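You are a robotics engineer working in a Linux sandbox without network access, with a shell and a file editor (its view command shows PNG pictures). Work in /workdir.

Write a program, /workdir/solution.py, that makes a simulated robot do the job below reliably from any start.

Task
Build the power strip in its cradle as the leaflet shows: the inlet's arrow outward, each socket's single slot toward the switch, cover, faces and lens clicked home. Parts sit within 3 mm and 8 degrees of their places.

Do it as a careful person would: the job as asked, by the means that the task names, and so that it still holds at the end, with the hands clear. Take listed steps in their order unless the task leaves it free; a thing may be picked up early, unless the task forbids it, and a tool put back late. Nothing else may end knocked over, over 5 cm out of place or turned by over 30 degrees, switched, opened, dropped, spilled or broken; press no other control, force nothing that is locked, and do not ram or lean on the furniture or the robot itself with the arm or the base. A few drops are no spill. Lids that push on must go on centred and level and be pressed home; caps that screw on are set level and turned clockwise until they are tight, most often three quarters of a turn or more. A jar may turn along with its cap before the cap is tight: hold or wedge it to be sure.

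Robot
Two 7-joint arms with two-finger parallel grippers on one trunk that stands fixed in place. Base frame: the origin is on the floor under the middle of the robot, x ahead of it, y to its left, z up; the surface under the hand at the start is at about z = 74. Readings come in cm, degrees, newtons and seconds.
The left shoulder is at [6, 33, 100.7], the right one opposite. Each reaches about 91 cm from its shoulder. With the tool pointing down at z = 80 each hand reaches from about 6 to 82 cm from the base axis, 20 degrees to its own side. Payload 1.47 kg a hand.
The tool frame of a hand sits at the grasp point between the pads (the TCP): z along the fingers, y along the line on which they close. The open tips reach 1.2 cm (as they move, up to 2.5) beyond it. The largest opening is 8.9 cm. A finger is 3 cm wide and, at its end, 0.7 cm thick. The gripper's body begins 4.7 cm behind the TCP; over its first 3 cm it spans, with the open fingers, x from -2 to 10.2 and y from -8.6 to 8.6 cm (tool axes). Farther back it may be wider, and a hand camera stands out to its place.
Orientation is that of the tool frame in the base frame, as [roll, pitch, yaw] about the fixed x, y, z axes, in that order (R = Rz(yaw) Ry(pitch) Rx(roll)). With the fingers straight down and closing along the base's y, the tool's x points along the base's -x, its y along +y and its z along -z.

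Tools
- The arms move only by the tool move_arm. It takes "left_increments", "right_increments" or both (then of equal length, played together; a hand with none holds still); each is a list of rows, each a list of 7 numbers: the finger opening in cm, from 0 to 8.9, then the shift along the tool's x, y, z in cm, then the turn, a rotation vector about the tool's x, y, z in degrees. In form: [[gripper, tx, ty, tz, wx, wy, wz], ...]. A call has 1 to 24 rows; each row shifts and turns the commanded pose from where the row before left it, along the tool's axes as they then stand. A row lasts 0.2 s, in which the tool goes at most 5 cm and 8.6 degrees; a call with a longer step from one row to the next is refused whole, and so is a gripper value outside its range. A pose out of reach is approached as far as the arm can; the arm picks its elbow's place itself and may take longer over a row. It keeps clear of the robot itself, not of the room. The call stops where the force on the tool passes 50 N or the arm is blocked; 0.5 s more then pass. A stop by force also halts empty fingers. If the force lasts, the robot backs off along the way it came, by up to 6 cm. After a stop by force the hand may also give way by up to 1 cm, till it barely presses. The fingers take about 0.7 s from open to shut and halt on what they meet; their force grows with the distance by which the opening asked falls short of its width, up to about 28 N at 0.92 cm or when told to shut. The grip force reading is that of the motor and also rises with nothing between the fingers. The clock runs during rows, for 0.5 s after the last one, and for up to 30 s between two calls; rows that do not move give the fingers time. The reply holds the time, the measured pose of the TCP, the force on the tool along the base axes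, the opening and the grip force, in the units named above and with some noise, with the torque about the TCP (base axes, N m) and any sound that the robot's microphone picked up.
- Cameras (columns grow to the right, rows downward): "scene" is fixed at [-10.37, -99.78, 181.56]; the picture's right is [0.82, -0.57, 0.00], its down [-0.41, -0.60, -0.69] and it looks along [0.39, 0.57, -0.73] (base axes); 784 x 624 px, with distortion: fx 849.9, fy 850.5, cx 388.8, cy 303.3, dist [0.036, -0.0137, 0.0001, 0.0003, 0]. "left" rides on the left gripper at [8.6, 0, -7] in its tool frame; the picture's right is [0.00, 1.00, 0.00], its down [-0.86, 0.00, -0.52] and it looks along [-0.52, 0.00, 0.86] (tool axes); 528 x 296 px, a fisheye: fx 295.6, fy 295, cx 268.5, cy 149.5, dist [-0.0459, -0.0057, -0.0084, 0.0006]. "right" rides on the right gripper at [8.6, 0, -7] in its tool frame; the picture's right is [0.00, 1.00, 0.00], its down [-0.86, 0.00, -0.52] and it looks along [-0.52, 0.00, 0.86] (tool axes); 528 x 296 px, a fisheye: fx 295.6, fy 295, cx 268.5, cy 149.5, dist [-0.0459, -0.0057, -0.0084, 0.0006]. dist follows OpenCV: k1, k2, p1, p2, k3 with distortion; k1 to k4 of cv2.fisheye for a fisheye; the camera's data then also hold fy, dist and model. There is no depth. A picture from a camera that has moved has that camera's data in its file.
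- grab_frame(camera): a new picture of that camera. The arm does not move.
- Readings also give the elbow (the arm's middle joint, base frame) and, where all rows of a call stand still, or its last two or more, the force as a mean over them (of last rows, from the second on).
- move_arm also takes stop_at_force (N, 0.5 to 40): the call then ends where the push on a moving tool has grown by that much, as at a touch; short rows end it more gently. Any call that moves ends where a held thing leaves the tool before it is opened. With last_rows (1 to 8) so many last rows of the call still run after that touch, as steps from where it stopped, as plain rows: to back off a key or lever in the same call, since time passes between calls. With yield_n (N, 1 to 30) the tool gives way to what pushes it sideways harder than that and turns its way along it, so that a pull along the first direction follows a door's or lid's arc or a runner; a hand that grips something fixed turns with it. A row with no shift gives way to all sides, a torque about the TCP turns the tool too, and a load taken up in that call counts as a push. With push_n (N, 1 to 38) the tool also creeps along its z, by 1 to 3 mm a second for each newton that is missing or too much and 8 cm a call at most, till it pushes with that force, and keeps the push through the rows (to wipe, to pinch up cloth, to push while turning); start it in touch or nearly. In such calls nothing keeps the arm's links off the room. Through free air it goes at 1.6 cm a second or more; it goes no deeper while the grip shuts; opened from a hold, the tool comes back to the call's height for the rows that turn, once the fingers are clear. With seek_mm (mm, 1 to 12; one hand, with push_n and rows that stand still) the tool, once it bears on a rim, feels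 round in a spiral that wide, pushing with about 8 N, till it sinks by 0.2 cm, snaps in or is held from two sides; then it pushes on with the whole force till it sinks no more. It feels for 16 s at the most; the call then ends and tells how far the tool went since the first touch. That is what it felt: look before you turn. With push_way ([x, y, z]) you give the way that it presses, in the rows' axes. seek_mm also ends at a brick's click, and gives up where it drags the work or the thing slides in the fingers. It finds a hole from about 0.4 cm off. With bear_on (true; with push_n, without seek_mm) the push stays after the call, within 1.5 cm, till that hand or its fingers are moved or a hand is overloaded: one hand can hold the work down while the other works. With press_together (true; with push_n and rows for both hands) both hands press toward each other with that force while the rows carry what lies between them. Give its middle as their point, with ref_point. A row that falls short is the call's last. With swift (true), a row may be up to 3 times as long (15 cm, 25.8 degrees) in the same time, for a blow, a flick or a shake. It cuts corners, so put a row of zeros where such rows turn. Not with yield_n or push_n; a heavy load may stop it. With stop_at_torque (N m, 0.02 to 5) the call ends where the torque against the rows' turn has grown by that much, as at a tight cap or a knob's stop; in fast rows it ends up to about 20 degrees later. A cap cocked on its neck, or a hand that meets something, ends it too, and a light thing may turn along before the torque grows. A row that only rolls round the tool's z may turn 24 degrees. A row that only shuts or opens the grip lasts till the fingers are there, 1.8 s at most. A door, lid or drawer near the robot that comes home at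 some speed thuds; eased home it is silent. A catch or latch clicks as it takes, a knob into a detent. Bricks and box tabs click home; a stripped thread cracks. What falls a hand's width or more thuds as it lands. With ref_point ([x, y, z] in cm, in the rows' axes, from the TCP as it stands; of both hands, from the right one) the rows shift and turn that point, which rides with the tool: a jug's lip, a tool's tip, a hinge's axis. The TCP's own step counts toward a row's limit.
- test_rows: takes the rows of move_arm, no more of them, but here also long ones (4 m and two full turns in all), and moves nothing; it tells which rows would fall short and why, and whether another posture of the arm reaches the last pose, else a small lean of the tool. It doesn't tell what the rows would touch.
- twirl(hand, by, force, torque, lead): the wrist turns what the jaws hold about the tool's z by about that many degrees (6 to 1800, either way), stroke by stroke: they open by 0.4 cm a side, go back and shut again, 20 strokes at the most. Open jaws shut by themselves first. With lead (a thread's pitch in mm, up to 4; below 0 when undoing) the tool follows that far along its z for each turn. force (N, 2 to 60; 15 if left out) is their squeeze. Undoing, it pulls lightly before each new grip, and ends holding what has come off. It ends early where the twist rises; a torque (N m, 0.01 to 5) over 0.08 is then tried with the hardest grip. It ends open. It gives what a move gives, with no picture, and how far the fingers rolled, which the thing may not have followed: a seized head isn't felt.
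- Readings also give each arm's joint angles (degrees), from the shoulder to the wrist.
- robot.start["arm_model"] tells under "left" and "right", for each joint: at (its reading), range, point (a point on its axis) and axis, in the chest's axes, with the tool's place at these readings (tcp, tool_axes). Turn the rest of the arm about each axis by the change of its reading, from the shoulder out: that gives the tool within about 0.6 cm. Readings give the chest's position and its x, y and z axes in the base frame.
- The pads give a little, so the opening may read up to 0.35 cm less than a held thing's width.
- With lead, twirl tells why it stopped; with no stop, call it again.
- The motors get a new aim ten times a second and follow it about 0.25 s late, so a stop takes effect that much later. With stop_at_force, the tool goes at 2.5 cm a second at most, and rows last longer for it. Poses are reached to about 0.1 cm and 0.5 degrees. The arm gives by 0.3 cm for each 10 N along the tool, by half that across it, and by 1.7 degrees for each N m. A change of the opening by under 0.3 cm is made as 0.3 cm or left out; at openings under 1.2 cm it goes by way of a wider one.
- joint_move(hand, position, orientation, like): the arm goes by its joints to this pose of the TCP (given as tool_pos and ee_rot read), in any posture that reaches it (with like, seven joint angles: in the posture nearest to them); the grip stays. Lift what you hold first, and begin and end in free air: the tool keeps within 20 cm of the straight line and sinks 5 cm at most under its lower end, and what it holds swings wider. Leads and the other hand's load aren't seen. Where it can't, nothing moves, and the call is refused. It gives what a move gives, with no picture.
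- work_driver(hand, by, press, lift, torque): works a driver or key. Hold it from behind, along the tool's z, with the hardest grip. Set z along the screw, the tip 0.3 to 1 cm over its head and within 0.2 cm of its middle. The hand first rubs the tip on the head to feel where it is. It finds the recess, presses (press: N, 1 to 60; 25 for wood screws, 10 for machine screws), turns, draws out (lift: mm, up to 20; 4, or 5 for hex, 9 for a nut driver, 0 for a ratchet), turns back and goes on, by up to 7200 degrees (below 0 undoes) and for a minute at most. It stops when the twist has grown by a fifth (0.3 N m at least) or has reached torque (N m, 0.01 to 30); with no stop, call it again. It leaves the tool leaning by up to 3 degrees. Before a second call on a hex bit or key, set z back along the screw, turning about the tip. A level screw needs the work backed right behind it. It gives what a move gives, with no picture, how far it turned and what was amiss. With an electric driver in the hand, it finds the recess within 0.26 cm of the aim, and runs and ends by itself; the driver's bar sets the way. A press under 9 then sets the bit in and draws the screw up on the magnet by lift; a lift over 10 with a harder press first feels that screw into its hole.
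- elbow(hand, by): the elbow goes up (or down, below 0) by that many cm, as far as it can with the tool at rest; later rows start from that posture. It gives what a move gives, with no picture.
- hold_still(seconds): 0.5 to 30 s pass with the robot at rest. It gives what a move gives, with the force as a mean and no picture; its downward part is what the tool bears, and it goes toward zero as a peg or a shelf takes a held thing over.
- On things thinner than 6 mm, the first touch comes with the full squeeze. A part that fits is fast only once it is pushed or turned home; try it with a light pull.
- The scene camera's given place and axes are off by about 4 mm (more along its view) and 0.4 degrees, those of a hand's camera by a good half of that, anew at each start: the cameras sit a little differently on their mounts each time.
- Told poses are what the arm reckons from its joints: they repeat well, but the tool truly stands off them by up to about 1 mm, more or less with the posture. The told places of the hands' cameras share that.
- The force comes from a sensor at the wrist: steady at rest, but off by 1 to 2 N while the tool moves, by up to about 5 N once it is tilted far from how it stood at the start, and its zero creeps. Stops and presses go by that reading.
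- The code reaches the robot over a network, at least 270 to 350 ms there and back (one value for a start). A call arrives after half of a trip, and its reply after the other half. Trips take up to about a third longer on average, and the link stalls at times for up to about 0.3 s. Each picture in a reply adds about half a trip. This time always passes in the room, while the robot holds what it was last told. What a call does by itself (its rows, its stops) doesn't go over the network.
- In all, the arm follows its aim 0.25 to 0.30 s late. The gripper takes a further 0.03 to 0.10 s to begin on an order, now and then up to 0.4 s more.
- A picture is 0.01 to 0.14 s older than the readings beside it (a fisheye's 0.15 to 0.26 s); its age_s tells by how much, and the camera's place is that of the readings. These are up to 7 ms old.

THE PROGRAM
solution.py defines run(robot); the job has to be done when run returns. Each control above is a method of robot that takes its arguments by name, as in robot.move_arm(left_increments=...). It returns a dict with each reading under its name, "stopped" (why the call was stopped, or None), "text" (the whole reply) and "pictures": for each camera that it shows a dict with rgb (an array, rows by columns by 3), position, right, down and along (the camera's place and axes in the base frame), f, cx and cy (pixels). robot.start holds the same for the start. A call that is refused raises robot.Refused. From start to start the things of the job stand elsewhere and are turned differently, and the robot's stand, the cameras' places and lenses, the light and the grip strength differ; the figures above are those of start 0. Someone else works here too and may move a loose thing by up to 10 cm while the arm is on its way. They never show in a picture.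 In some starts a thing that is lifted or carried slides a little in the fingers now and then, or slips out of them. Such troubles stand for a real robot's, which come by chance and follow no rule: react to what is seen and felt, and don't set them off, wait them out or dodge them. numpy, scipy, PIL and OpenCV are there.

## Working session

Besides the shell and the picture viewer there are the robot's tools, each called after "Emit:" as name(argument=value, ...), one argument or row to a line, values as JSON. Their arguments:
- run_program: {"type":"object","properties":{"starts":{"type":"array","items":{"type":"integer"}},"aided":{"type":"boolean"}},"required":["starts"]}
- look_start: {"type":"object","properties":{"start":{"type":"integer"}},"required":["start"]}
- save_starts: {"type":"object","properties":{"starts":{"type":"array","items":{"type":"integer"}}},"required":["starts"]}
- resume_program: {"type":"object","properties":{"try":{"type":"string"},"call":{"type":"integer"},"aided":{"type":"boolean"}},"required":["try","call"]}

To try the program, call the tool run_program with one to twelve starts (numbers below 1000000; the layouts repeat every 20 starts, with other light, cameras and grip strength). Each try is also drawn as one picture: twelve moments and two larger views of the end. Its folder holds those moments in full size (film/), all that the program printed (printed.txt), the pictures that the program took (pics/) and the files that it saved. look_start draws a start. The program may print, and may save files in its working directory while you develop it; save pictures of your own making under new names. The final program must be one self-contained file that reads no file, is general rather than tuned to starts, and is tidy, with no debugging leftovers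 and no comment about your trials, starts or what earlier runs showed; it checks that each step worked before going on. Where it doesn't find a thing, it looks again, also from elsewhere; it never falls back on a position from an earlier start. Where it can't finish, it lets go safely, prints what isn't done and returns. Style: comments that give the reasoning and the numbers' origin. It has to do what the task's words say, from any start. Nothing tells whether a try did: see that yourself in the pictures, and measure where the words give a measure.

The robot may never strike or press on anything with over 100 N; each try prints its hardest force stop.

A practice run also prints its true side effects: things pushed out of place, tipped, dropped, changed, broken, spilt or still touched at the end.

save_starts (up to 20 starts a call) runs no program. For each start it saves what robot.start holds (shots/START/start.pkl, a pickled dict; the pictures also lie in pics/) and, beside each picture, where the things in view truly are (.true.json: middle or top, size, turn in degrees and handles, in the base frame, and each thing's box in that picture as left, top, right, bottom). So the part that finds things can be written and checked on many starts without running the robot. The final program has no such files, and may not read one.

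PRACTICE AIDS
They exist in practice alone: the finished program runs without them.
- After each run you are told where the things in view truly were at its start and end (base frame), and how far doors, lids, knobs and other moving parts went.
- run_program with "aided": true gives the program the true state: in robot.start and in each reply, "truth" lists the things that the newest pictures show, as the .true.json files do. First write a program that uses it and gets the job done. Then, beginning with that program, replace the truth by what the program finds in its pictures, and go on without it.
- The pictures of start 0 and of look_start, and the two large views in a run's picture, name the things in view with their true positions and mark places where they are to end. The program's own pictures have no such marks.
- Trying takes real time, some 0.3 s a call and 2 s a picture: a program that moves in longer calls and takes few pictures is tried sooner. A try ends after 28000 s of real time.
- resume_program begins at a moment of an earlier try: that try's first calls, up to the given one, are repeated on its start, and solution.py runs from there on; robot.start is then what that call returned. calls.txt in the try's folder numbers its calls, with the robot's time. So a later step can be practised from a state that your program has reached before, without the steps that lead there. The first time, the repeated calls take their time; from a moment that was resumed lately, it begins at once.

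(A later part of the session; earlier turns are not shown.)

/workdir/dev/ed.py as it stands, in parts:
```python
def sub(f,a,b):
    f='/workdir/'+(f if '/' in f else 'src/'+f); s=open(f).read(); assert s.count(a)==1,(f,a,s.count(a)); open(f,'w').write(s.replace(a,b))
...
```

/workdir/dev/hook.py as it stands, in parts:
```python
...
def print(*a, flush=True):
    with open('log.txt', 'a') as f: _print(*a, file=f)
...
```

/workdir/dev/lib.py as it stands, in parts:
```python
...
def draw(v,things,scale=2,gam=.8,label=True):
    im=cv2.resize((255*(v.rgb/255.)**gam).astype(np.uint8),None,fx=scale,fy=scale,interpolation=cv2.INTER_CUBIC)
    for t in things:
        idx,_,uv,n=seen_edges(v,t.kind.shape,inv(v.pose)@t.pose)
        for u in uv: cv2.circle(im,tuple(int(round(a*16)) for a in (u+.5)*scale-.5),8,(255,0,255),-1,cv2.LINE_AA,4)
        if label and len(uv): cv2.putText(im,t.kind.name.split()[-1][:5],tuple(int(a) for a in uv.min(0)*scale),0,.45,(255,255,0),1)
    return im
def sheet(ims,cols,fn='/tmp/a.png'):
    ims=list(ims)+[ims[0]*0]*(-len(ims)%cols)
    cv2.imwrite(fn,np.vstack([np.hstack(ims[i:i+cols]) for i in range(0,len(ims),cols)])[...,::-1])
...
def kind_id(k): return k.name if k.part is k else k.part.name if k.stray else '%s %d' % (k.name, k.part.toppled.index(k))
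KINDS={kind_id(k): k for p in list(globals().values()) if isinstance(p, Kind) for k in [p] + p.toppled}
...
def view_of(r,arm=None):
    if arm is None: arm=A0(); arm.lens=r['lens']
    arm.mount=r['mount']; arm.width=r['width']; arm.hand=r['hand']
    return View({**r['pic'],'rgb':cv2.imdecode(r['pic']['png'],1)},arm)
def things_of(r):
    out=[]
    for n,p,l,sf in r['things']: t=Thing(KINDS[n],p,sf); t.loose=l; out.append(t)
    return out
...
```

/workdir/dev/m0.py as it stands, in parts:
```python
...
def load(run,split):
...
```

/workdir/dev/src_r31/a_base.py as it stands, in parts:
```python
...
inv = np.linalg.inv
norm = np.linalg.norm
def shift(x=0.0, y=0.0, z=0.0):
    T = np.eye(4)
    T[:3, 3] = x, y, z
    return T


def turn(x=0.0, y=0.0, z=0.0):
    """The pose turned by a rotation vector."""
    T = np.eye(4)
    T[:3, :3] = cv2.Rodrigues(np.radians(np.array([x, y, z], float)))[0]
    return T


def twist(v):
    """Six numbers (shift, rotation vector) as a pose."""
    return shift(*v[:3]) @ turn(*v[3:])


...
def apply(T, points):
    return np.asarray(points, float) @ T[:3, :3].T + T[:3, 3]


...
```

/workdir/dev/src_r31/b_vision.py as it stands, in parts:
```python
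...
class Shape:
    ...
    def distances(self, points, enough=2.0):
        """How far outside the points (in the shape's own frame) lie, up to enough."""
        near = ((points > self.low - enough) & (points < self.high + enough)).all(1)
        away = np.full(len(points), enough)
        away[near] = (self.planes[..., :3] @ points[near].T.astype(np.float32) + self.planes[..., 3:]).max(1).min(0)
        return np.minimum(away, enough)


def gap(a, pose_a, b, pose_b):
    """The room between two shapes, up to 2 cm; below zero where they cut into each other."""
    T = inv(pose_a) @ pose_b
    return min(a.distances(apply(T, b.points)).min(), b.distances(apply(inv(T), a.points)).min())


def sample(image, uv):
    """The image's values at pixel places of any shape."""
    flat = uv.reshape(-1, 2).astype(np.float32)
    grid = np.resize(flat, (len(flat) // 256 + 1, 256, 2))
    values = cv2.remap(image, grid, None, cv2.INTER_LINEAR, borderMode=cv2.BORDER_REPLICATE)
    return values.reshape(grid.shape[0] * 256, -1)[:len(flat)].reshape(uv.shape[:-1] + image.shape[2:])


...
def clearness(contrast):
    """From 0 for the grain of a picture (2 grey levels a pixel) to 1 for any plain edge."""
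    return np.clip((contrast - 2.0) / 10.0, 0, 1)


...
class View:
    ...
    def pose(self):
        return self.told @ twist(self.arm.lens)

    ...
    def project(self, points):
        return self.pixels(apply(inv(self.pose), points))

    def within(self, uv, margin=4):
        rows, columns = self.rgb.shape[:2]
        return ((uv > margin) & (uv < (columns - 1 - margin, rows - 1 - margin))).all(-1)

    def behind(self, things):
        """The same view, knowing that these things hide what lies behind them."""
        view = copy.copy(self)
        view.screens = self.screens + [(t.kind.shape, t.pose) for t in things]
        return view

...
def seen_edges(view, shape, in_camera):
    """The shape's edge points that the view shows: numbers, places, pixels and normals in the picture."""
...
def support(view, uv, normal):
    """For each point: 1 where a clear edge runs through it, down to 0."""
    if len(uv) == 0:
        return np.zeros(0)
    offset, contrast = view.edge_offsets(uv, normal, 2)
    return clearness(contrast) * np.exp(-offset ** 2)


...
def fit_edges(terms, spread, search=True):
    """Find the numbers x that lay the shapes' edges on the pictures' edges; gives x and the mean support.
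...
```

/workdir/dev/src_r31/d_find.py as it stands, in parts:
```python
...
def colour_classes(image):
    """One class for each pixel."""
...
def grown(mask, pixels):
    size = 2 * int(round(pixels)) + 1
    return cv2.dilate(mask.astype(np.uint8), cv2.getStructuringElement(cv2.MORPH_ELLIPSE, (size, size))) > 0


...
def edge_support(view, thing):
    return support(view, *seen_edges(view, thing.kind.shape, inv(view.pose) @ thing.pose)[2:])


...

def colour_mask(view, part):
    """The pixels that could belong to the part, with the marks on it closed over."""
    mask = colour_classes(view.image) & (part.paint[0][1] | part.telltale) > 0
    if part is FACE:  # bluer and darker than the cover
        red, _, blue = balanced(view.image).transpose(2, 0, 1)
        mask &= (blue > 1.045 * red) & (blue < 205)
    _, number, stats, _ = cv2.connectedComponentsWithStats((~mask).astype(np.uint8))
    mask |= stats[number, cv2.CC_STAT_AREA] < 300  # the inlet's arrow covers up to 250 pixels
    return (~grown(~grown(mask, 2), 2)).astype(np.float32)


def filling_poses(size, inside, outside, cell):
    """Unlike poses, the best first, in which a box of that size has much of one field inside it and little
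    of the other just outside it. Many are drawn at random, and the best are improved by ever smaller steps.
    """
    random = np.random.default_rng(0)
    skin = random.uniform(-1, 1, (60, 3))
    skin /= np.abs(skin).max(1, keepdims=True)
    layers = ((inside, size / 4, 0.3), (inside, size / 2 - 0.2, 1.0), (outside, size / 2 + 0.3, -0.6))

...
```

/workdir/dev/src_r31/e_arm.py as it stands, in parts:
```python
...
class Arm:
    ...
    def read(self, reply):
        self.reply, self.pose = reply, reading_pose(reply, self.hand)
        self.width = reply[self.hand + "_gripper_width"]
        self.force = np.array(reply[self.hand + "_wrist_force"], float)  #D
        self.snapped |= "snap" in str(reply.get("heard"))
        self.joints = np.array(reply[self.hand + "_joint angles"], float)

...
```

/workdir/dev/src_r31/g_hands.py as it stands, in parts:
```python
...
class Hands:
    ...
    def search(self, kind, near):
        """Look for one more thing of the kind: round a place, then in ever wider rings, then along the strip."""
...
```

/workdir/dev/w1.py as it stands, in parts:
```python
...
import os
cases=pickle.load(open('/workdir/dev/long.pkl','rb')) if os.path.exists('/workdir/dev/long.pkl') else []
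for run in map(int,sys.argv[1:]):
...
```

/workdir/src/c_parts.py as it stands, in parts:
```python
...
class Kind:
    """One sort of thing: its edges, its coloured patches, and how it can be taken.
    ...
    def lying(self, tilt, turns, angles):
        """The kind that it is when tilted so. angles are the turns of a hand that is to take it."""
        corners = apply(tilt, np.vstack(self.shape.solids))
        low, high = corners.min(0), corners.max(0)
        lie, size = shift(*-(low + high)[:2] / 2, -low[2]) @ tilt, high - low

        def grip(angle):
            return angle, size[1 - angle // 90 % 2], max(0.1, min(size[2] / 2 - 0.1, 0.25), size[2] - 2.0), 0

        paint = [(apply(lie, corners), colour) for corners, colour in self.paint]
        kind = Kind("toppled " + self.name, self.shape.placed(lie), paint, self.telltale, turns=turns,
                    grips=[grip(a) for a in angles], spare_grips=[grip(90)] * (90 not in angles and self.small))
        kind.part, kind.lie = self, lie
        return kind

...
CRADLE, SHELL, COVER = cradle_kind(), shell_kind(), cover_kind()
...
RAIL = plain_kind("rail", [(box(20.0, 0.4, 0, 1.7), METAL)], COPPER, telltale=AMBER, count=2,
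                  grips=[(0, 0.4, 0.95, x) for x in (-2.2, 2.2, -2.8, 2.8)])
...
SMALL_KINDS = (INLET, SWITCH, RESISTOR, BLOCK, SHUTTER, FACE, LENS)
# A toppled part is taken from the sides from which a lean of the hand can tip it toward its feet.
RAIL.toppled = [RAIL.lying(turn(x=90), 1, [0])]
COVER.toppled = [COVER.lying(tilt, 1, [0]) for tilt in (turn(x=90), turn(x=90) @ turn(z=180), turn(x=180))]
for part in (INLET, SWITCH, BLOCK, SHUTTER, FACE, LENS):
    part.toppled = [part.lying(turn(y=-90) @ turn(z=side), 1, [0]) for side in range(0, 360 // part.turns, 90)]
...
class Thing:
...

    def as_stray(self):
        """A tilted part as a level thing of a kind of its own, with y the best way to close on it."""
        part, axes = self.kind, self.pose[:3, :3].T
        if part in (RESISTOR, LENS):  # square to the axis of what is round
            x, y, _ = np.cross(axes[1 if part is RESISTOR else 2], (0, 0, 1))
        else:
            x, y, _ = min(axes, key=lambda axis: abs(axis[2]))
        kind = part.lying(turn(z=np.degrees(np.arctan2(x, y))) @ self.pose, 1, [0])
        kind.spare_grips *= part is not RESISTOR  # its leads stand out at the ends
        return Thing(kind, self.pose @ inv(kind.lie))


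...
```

```bash
cd /workdir && ls -la dev/cases.pkl; cat dev/ed.py; cat > /tmp/e.py <<'EOF'
exec(open('/workdir/dev/ed.py').read())
sub('c_parts.py', """# A toppled part is taken from the sides from which a lean of the hand can tip it toward its feet.
RAIL.toppled = [RAIL.lying(turn(x=90), 1, [0])]
COVER.toppled = [COVER.lying(tilt, 1, [0]) for tilt in (turn(x=90), turn(x=90) @ turn(z=180), turn(x=180))]
""", """for part in (RAIL, COVER):
    part.toppled = [part.lying(turn(x=90) @ turn(z=side), 1, [0]) for side in range(0, 360 // part.turns, 180)]
    part.toppled.append(part.lying(turn(x=180), part.turns, [0]))
# A small toppled part is taken from the sides from which a lean of the hand can tip it toward its feet.
""")
sub('c_parts.py', """        def grip(angle):
            return angle, size[1 - angle // 90 % 2], max(0.1, min(size[2] / 2 - 0.1, 0.25), size[2] - 2.0), 0
""", """        def grip(angle, along=0):
            return angle, size[1 - angle // 90 % 2], max(0.1, min(size[2] / 2 - 0.1, 0.25), size[2] - 2.0), along
""")
sub('c_parts.py', """        kind = Kind("toppled " + self.name, self.shape.placed(lie), paint, self.telltale, turns=turns,
                    grips=[grip(a) for a in angles], spare_grips=[grip(90)] * (90 not in angles and self.small))
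""", """        spare = [grip(0, x) for x in (-3, 3, -6, 6)] if self.long else [grip(90)] * (90 not in angles)
        kind = Kind("toppled " + self.name, self.shape.placed(lie), paint, self.telltale, turns=turns,
                    grips=map(grip, angles), spare_grips=spare)
""")
sub('c_parts.py', """    def as_stray(self):
        \"\"\"A tilted part""", """    def as_tilted(self):
        \"\"\"A long part as the kind whose way of lying it is nearest to. The hand tilts to match the rest.\"\"\"
        ways = [Thing(kind, self.pose @ inv(kind.lie)) for kind in [self.kind] + self.kind.toppled]
        return max(ways, key=lambda thing: thing.pose[2, 2])

    def as_stray(self):
        \"\"\"A small tilted part""")
s=open('/workdir/src/d_find.py').read()
i=s.index('def filling_poses')
s=s[:i]+'''def leeway(part):
    """Shifts along and turns about the part's own axes that change its picture about equally."""
    return np.array([4, 1, 1, 25, 3, 4] if part.long else [1, 1, 1, 36, 36, 36], float)


def many_poses(places, rotations):
    poses = np.tile(np.eye(4), (len(places), 1, 1))
    poses[:, :3, :3], poses[:, :3, 3] = rotations.as_matrix(), places
    return poses


def improved(poses, merit, spread):
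    """Unlike poses, the best first, got from the best of many drawn at random by ever smaller random steps."""
    random = np.random.default_rng(0)
    for keep, scatter, rounds in ((1500, 0.4, 8), (500, 0.25, 22), (200, 0.1, 35)):
        score = merit(poses, scatter)
        best = np.argsort(-score)[:keep]
        poses, score = poses[best], score[best]
        for _ in range(rounds):
            x = random.laplace(0, scatter * spread, (keep, 6))
            near = poses @ many_poses(x[:, :3], Rotation.from_rotvec(x[:, 3:], degrees=True))
            better = merit(near, scatter)
            poses, score = np.where((better > score)[:, None, None], near, poses), np.maximum(better, score)
    unlike = []
    for T in poses[np.argsort(-score)]:
        if all(norm((T - U)[:3, 3]) > 0.6 or np.abs(np.diag(inv(T) @ U)).min() < 0.95 for U in unlike):
            unlike.append(T)
    return unlike


def poses_by_colour(part, views, centre, things):
    """Where a small part's box may be: in space that has its colour from every side and that no known thing fills."""
    cell, cells = 0.2, (120, 120, 50)
    corner = centre - (12, 12, 0.6)
    grid = corner + cell * np.indices(cells).reshape(3, -1).T
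    pixels = [view.project(grid) for view in views]
    seen = [view.within(uv) for view, uv in zip(views, pixels)]
    votes = sum(within * sample(colour_mask(view, part), uv) for view, uv, within in zip(views, pixels, seen))
    coloured = (votes / np.maximum(sum(seen), len(views) - 1)) ** 3
    filled = grid[:, 2] < centre[2]
    for thing in things:
        filled |= thing.kind.shape.distances(apply(inv(thing.pose), grid), 0.1) < 0
    inside, outside = (ndimage.gaussian_filter(np.where(filled, v, coloured).reshape(cells), 0.7) for v in (-0.5, 0))
    random = np.random.default_rng(0)
    skin = random.uniform(-1, 1, (60, 3))
    skin /= np.abs(skin).max(1, keepdims=True)
    layers = ((inside, part.size / 4, 0.3), (inside, part.size / 2 - 0.2, 1.0), (outside, part.size / 2 + 0.3, -0.6))

    def merit(poses, _):
        middles, back = poses[:, None, :3, 3] - corner, poses[:, :3, :3].transpose(0, 2, 1)
        return sum(weight * ndimage.map_coordinates(field, (middles + skin * half @ back).T / cell, order=0)
                   for field, half, weight in layers).mean(0)

    core = ndimage.uniform_filter(inside, int(part.size.min() / cell)).ravel().clip(1e-3) ** 6
    drawn = many_poses(random.choice(grid, DRAWS, p=core / core.sum()), Rotation.random(DRAWS, 0))
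    return improved(drawn, merit, leeway(part))[:20]


def edge_field(view, part, things):
    """For each pixel: its edge, as a vector at twice the edge's angle, and whether the part's colour is near.

    Edges that the known things account for count a quarter.
    """
    down, right = np.gradient(view.image, axis=(0, 1))
    edge = -((right + 1j * down) ** 2).sum(-1)
    slope = np.sqrt(np.abs(edge)) + 1e-3
    ridge = (slope / ndimage.maximum_filter(slope, 3)) ** 4
    coloured, known = grown(colour_classes(view.image) & part.telltale, 2), np.zeros(slope.shape, bool)
    known[tuple(known_edges(view, things).round().astype(int).T[::-1])] = True
    edge *= clearness(slope) * ridge * coloured * np.where(grown(known, 2), 0.25, 1) / slope ** 2
    return np.dstack([edge.real, edge.imag, coloured]).astype(np.float32)


def poses_by_edges(part, views, centre, things):
    """Where a long part's box may be. Shell, cover and the cradle's sheen are all white, so edges have to tell."""
    random, shape = np.random.default_rng(0), part.shape
    index = random.choice(len(shape.points), 80, replace=False)
    points, sides = shape.points[index] - part.middle, np.array([shape.side1[index], shape.side2[index]])
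    dashes = np.array([points, points + 0.1 * shape.tangents[index]])[:, None]
    fields = [edge_field(view, part, things) for view in views]

    def merit(poses, scatter):
        placed, blur = poses[:, None, :3, 3] + dashes @ poses[:, :3, :3].transpose(0, 2, 1), 10 * scatter
        total = np.minimum(0, placed[0, ..., 2].min(1) - centre[2] + 0.2)  # nothing lies under the table top
        for view, field in zip(views, fields):
            uv, eyes = view.project(placed), (inv(poses) @ view.pose)[:, :3, 3]
            facing = (sides @ eyes.T > (sides * points).sum(-1, keepdims=True)).any(0).T & view.within(uv[0])
            way, there = (uv[1] - uv[0]) @ (1, 1j), sample(cv2.GaussianBlur(field, (0, 0), blur), uv[0])
            along = np.minimum(1.5 * blur * (there @ (1, 1j, 0) * way.conj() / way).real, 1)
            total += ((along - 0.15 - 0.3 * (1 - there[..., 2])) * facing).mean(1) / len(views)
        return total

    angles = random.uniform(-1, 1, (DRAWS, 3)) * (180 if part.toppled else 35, 7, 180)
    places = centre + random.uniform((-16, -16, 0.2), (16, 16, 6), (DRAWS, 3))
    return improved(many_poses(places, Rotation.from_euler("xyz", angles, degrees=True)), merit, 1.3 * leeway(part))[:6]


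def fit_freely(thing, views, slack=0.25):
    """The thing shifted and tilted every way to lie on the edges in all the views, and what they speak for it."""
    middle = shift(*thing.kind.middle)

    def moved(x):
        return thing.pose @ middle @ twist(x) @ inv(middle)

    terms = [(view, thing.kind.shape, lambda x, back=inv(view.pose): back @ moved(x)) for view in views]
    fitted = Thing(thing.kind, moved(fit_edges(terms, slack * leeway(thing.kind))[0]))
    return fitted, sum((edge_support(view, fitted) - 0.3).sum() for view in views)


def known_edges(view, things):
    return np.vstack([seen_edges(view, t.kind.shape, inv(view.pose) @ t.pose)[2] for t in things])


def own_support(thing, views, others):
    """The mean support of the thing's edges, but for those that lie on edges of the other things."""
    points = []
    for view in views:
        _, _, uv, normal = seen_edges(view, thing.kind.shape, inv(view.pose) @ thing.pose)
        own = norm(uv[:, None] - known_edges(view, others), axis=2).min(1, initial=9) > 2
        points.extend(support(view, uv[own], normal[own]))
    return sum(points) / max(len(points), 100)


def find_stray(part, views, centre, things):
    """The part anywhere within some 12 cm of a point on the table, or None."""
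    views = [view.behind(things) for view in views]
    flips = [turn(), turn(x=180), turn(y=180), turn(z=180)][:2 if part.turns > 1 else 4]
    fits = [fit_freely(Thing(part, T @ flip @ shift(*-part.middle)), views)
            for T in (poses_by_edges if part.long else poses_by_colour)(part, views, centre, things) for flip in flips]
    fits += [fit_freely(thing, views, 0.4) for thing, _ in sorted(fits, key=lambda fit: -fit[1])[:5]]
    fits = [fit for fit in fits if all(gap(t.kind.shape, t.pose, part.shape, fit[0].pose) > -0.3 for t in things)]
    best, _ = max(fits, key=lambda fit: fit[1], default=(None, 0))
    dbg("stray", best and (best.middle, np.degrees(np.arccos(best.pose[2, 2])), _, [own_support(best, views, things)]))  #D
    # A part that is there scores 0.45 to 0.8, a chance fit on the rails and blocks up to 0.4.
    if best is None or own_support(best, views, things) < 0.44:
        return None
    return best.as_tilted() if part.long else best.as_stray()
'''
s=s.replace('''def colour_mask(view, part):''','''DRAWS = 20000  # poses to begin a search with


def colour_mask(view, part):''')
open('/workdir/src/d_find.py','w').write(s)
EOF
python3 /tmp/e.py
cat > dev/w3.py <<'EOF'
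exec(open('/workdir/dev/lib.py').read())
import re, os, multiprocessing as mp, warnings
warnings.simplefilter('ignore'); exec(os.environ.get('X',''))
MSG=[]
def dbg(*a): MSG.append(a)
CASES=[c for f in sorted(glob.glob('/workdir/dev/long*.pkl')) for c in pickle.load(open(f,'rb')) if re.search(sys.argv[1] if sys.argv[1:] else '',c['id']+c['part'])]
_ff=fit_freely; ALL=[]
def fit_freely(*a): r=_ff(*a); ALL.append(r); return r
def desc(t,c): T=t.pose@t.kind.lie; return 'err %s yaw %.0f tilt %.0f'%((t.middle-c['truth'][0]).round(1) if c['truth'] else t.middle,np.degrees(np.arctan2(T[1,0],T[0,0])),np.degrees(np.arccos(T[2,2])))
def one(i):
    c=CASES[i]; t0=time.process_time(); part=KINDS[c['part']]; things=things_of(c); ALL.clear()
    V=[view_of(r) for r in c['views']]; t=find_stray(part,V,c['centre'],things); m=MSG[-1][1]
    A=sorted(ALL,key=lambda f:-f[1]); o=[f for f in A if norm(f[0].middle-A[0][0].middle)>.7 or abs(f[0].pose[:3,2]@A[0][0].pose[:3,2]-1)>.2 or part.turns==1 and f[0].pose[:3,0]@A[0][0].pose[:3,0]<0]
    if os.environ.get('DRAW'): sheet([draw(v,[t or A[0][0]],1.5) for v in V],2)
    return '%s %s %s | %s %s sc %.0f own %.2f | next %s %.0fs'%(c['id'],c['part'],c['truth'] and c['truth'][1:],t and kind_id(t.kind)[-7:],desc(t or A[0][0],c),A[0][1],m[3][0] if m else -1,o and '%.0f %s'%(o[0][1],desc(o[0][0],c)),time.process_time()-t0)
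if __name__=='__main__':
    cv2.setNumThreads(1)
    with mp.Pool(2) as p:
        for m in p.imap(one,range(len(CASES))): print(m,flush=True)
EOF
OMP_NUM_THREADS=1 python3 dev/w3.py
```

```text
def sub(f,a,b):
    f='/workdir/'+(f if '/' in f else 'src/'+f); s=open(f).read(); assert s.count(a)==1,(f,a,s.count(a)); open(f,'w').write(s.replace(a,b))
def span(f,a,b,new):
    f='/workdir/'+(f if '/' in f else 'src/'+f); s=open(f).read(); i=s.index(a); j=s.index(b,i) if b else len(s); open(f,'w').write(s[:i]+new+s[j:])
32:1:144 rail (-89.0, 0) | rail err [-0.1  0.  -0. ] yaw 91 tilt 5 sc 677 own 0.70 | next 604 err [-0.1  1.2  0. ] yaw 91 tilt 5 20s
32:10:435 cover (-88.0, 170) | cover 2 err [-0.  -0.   0.1] yaw -88 tilt 172 sc 1320 own 0.71 | next 1319 err [-0.  -0.   0.1] yaw 92 tilt 172 35s
32:4:333 cover (-85.0, 32) | None err [-0.   0.1  0. ] yaw -85 tilt 31 sc 1715 own 0.34 | next 1278 err [-0.   0.1  0. ] yaw 95 tilt 31 29s
32:5:202 rail (76.0, 88) | rail err [ 0.   0.1 -0.1] yaw 76 tilt 88 sc 614 own 0.73 | next 538 err [ 0.   0.1 -0.1] yaw 76 tilt 93 18s
32:6:98 rail (-94.0, 4) | rail err [ 0.  0. -0.] yaw -94 tilt 5 sc 687 own 0.69 | next 588 err [-0.  0. -0.] yaw 86 tilt 174 21s
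32:8:320 cover (-90.0, 180) | cover 2 err [-5.5  0.7  2.1] yaw 90 tilt 142 sc 636 own 0.46 | next 560 err [-1.1  2.1  3.9] yaw -90 tilt 92 32sls: cannot access 'dev/cases.pkl': No such file or directory
```

```bash
cd /workdir && ls -la runs/02[4-9]_*/log.pkl | wc -l; grep -l cases.pkl dev/*.py; cat dev/y5.py | head -40; cat > /tmp/t.py <<'EOF'
exec(open('/workdir/dev/lib.py').read())
c=[c for c in pickle.load(open('/workdir/dev/long.pkl','rb')) if c['id'].startswith('32:8')][0]
things=things_of(c); V=[view_of(r).behind(things) for r in c['views']]
print(c['centre'],[(t.kind.name,t.middle) for t in things if t.loose])
P=poses_by_edges(COVER,V,c['centre'],things)
for T in P: print(T[:3,3]-c['truth'][0],np.degrees(np.arctan2(T[1,0],T[0,0])),np.degrees(np.arccos(T[2,2])))
t=Thing(COVER,shift(*c['truth'][0])@turn(z=-90)@turn(x=180)@shift(*-COVER.middle)); t,s=fit_freely(t,V); print(s,t.middle)
F=[edge_field(v,COVER,things) for v in V]
sheet([x for v,f in zip(V[::2],F[::2]) for x in (draw(v,[t],1.5),cv2.resize((np.dstack([np.hypot(f[...,0],f[...,1])]*2+[f[...,2]*.4])*255).astype(np.uint8),None,fx=1.5,fy=1.5))],2)
EOF
OMP_NUM_THREADS=1 python3 /tmp/t.py
```

```text
1
dev/y5.py
dev/y6.py
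# collect stray cases -> dev/cases.pkl
exec(open('/workdir/dev/lib.py').read())
import re,os
out=[]
for run in [(23,s) for s in (0,1,2,3,4,5,7,10,11)]+[(24,s) for s in range(12)]:
    if not os.path.exists(rundir(run)+'/log.pkl'): print('no log',run); continue
    R=records(run); log=open(rundir(run)+'/log.txt').read()
    drops=[(int(c),n.replace('toppled ','')) for c,n in re.findall(r'\[(\d+)\] DROPPED (\D+) \d',log)]
    groups=[]
    for i,r in enumerate(R):
        if r['tag']=='stray':
            if R[i-1]['tag']!='stray' or (run[0]==24 and R[i-1]['call']!=r['call']): groups.append([i])
            else: groups[-1].append(i)
    n=collections.Counter()
    for g in groups:
        G=[R[i] for i in g]; d=[d for d in drops if d[0]<=G[0]['call']][-1]; n[d]+=1
        if n[d]>3 or len(G)<3: continue
        note=[r for r in R[:g[0]] if r['tag']=='note'][-1]; part=KINDS[d[1]]; things=things_of(note)
        if len([t for t in things if t.kind.part is part])>=part.count: 
            things.remove([t for t in things if t.kind.part is part and t.loose][-1])
        v=view_of(G[0]); p=apply(v.pose,(0,0,26)); lvl=[t for t in things if t.kind is CRADLE][0].pose[2,3]
        tr=[u for r in G+[note] for u in r['truth'] or [] if NAMES.get(u['name'],LENS if 'lens' in u['name'] else None) is part and all(norm(np.array(u['centre'])-t.middle)>1 for t in things if t.kind.part is part)]
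        tr.sort(key=lambda u:norm(np.array(u['centre'])-p))
        out.append(dict(id='%d:%d:%d'%(*run,G[0]['call']),part=d[1],views=G,things=[(kind_id(t.kind),t.pose,t.loose,t.seen_from) for t in things],centre=np.array([p[0],p[1],lvl]),truth=tr and (tr[0]['centre'],tr[0]['tilt'])))
        print(out[-1]['id'],d[1][-7:],len(G),p[:2].round(),out[-1]['truth'],end=' | ')
pickle.dump(out,open('/workdir/dev/cases.pkl','wb')); print(len(out))
[41.87 -8.34 74.  ] [('rail rest', array([ 35.22, -48.51,  74.55])), ('socket face', array([ 50.83, -49.98,  74.75])), ('socket face', array([ 48.07, -41.69,  74.75])), ('socket face', array([ 48.88, -33.69,  74.75])), ('lens', array([ 55.68, -41.18,  74.73])), ('socket face', array([ 33.4 , -34.12,  74.75])), ('resistor', array([ 38.94, -68.42,  74.51]))]
[-0.27  2.17  2.02] -90.61867390976097 94.87915492278526
[-0.98  2.56  3.32] -92.02245278001072 94.1215104191762
[-0.92 -2.25  2.96] 86.50136763523405 94.60459213828479
[-0.41 -1.59  2.04] -91.52665525504149 96.93518384148578
[-0.23  0.16  1.32] 89.48866910625723 157.0684744914201
[-5.48  1.15  1.9 ] -90.09808700335887 127.61326771681598
1280.8493247652661 [53.43 -9.49 75.67]
```

View /tmp/a.png

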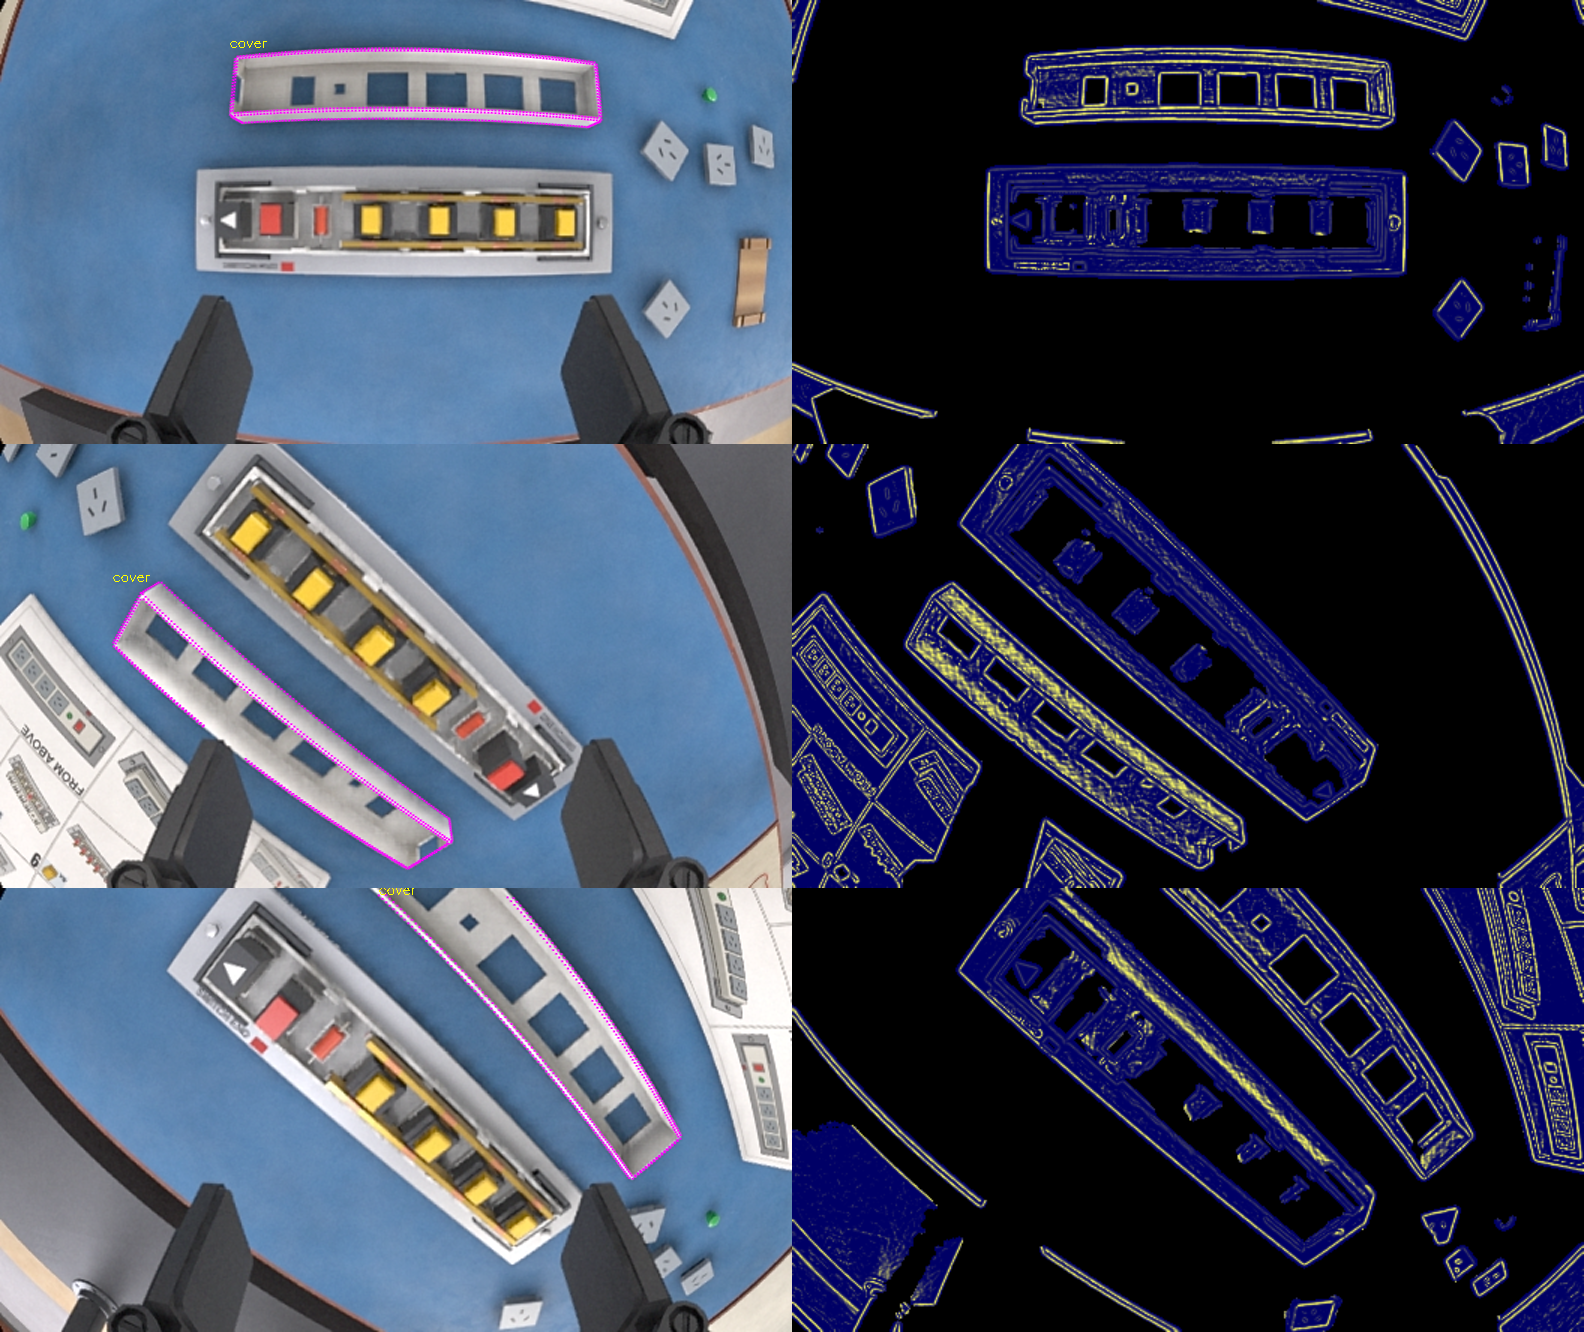

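```bash
cd /workdir; ls; wc -l src/*.py; cat mk.sh; ls dev; ls runs | tail -30
```

```text
__pycache__
dev
final_v1.py
mk.sh
pics
res.sh
runs
shots
solution.py
src
start0
    70 src/a_base.py
   286 src/b_vision.py
   211 src/c_parts.py
   406 src/d_find.py
   204 src/e_arm.py
   189 src/f_bench.py
   246 src/g_hands.py
   205 src/h_plan.py
   376 src/i_job.py
  2193 total
#!/bin/bash
# dev build: mk.sh [extra python line]; final build: mk.sh final
cd /workdir
if [ "$1" = final ]; then cat src/*.py | grep -v '  #D$' | sed 's/#F //' > solution.py
else (cat src/*.py dev/hook.py; echo "DEV_STEPS=99"; echo "$1") > solution.py; fi
python3 -m py_compile solution.py && wc -l solution.py
a1.py
c1.py
e1.py
e2.py
e3.py
e4.py
e5.py
ed.py
f1.py
f2.py
f3.py
fit1.pkl
fit2.pkl
fit3.pkl
geo.py
hook.py
i1.py
k1.py
l.sh
lib.py
long.pkl
m0.py
m1.py
m2.py
m3.py
m4.py
m5.py
p1.py
p2.py
p3.py
q1.py
q2.py
q3.py
q4.py
q5.py
r1.py
r2.py
s1.py
s2.py
sh.py
sl.py
src_r23b
src_r31
st.py
t1.py
t2.py
t3.py
t4.py
t5.py
t6.py
t7.py
t8.py
t9.py
w1.py
w2.py
w3.py
xlib.py
y0.py
y1.py
y2.py
y3.py
y4.py
y5.py
y6.py
z.py
z1.py
z2.py
z3.py
z4.py
029_start25
029_start26
029_start5
029_start7
029_start9
030_start9
031_start40
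031_start41
031_start42
031_start43
031_start44
031_start46
031_start47
031_start48
031_start49
031_start50
031_start51
031_start52
032_start0
032_start1
032_start10
032_start11
032_start2
032_start3
032_start4
032_start5
032_start6
032_start7
032_start8
032_start9
```

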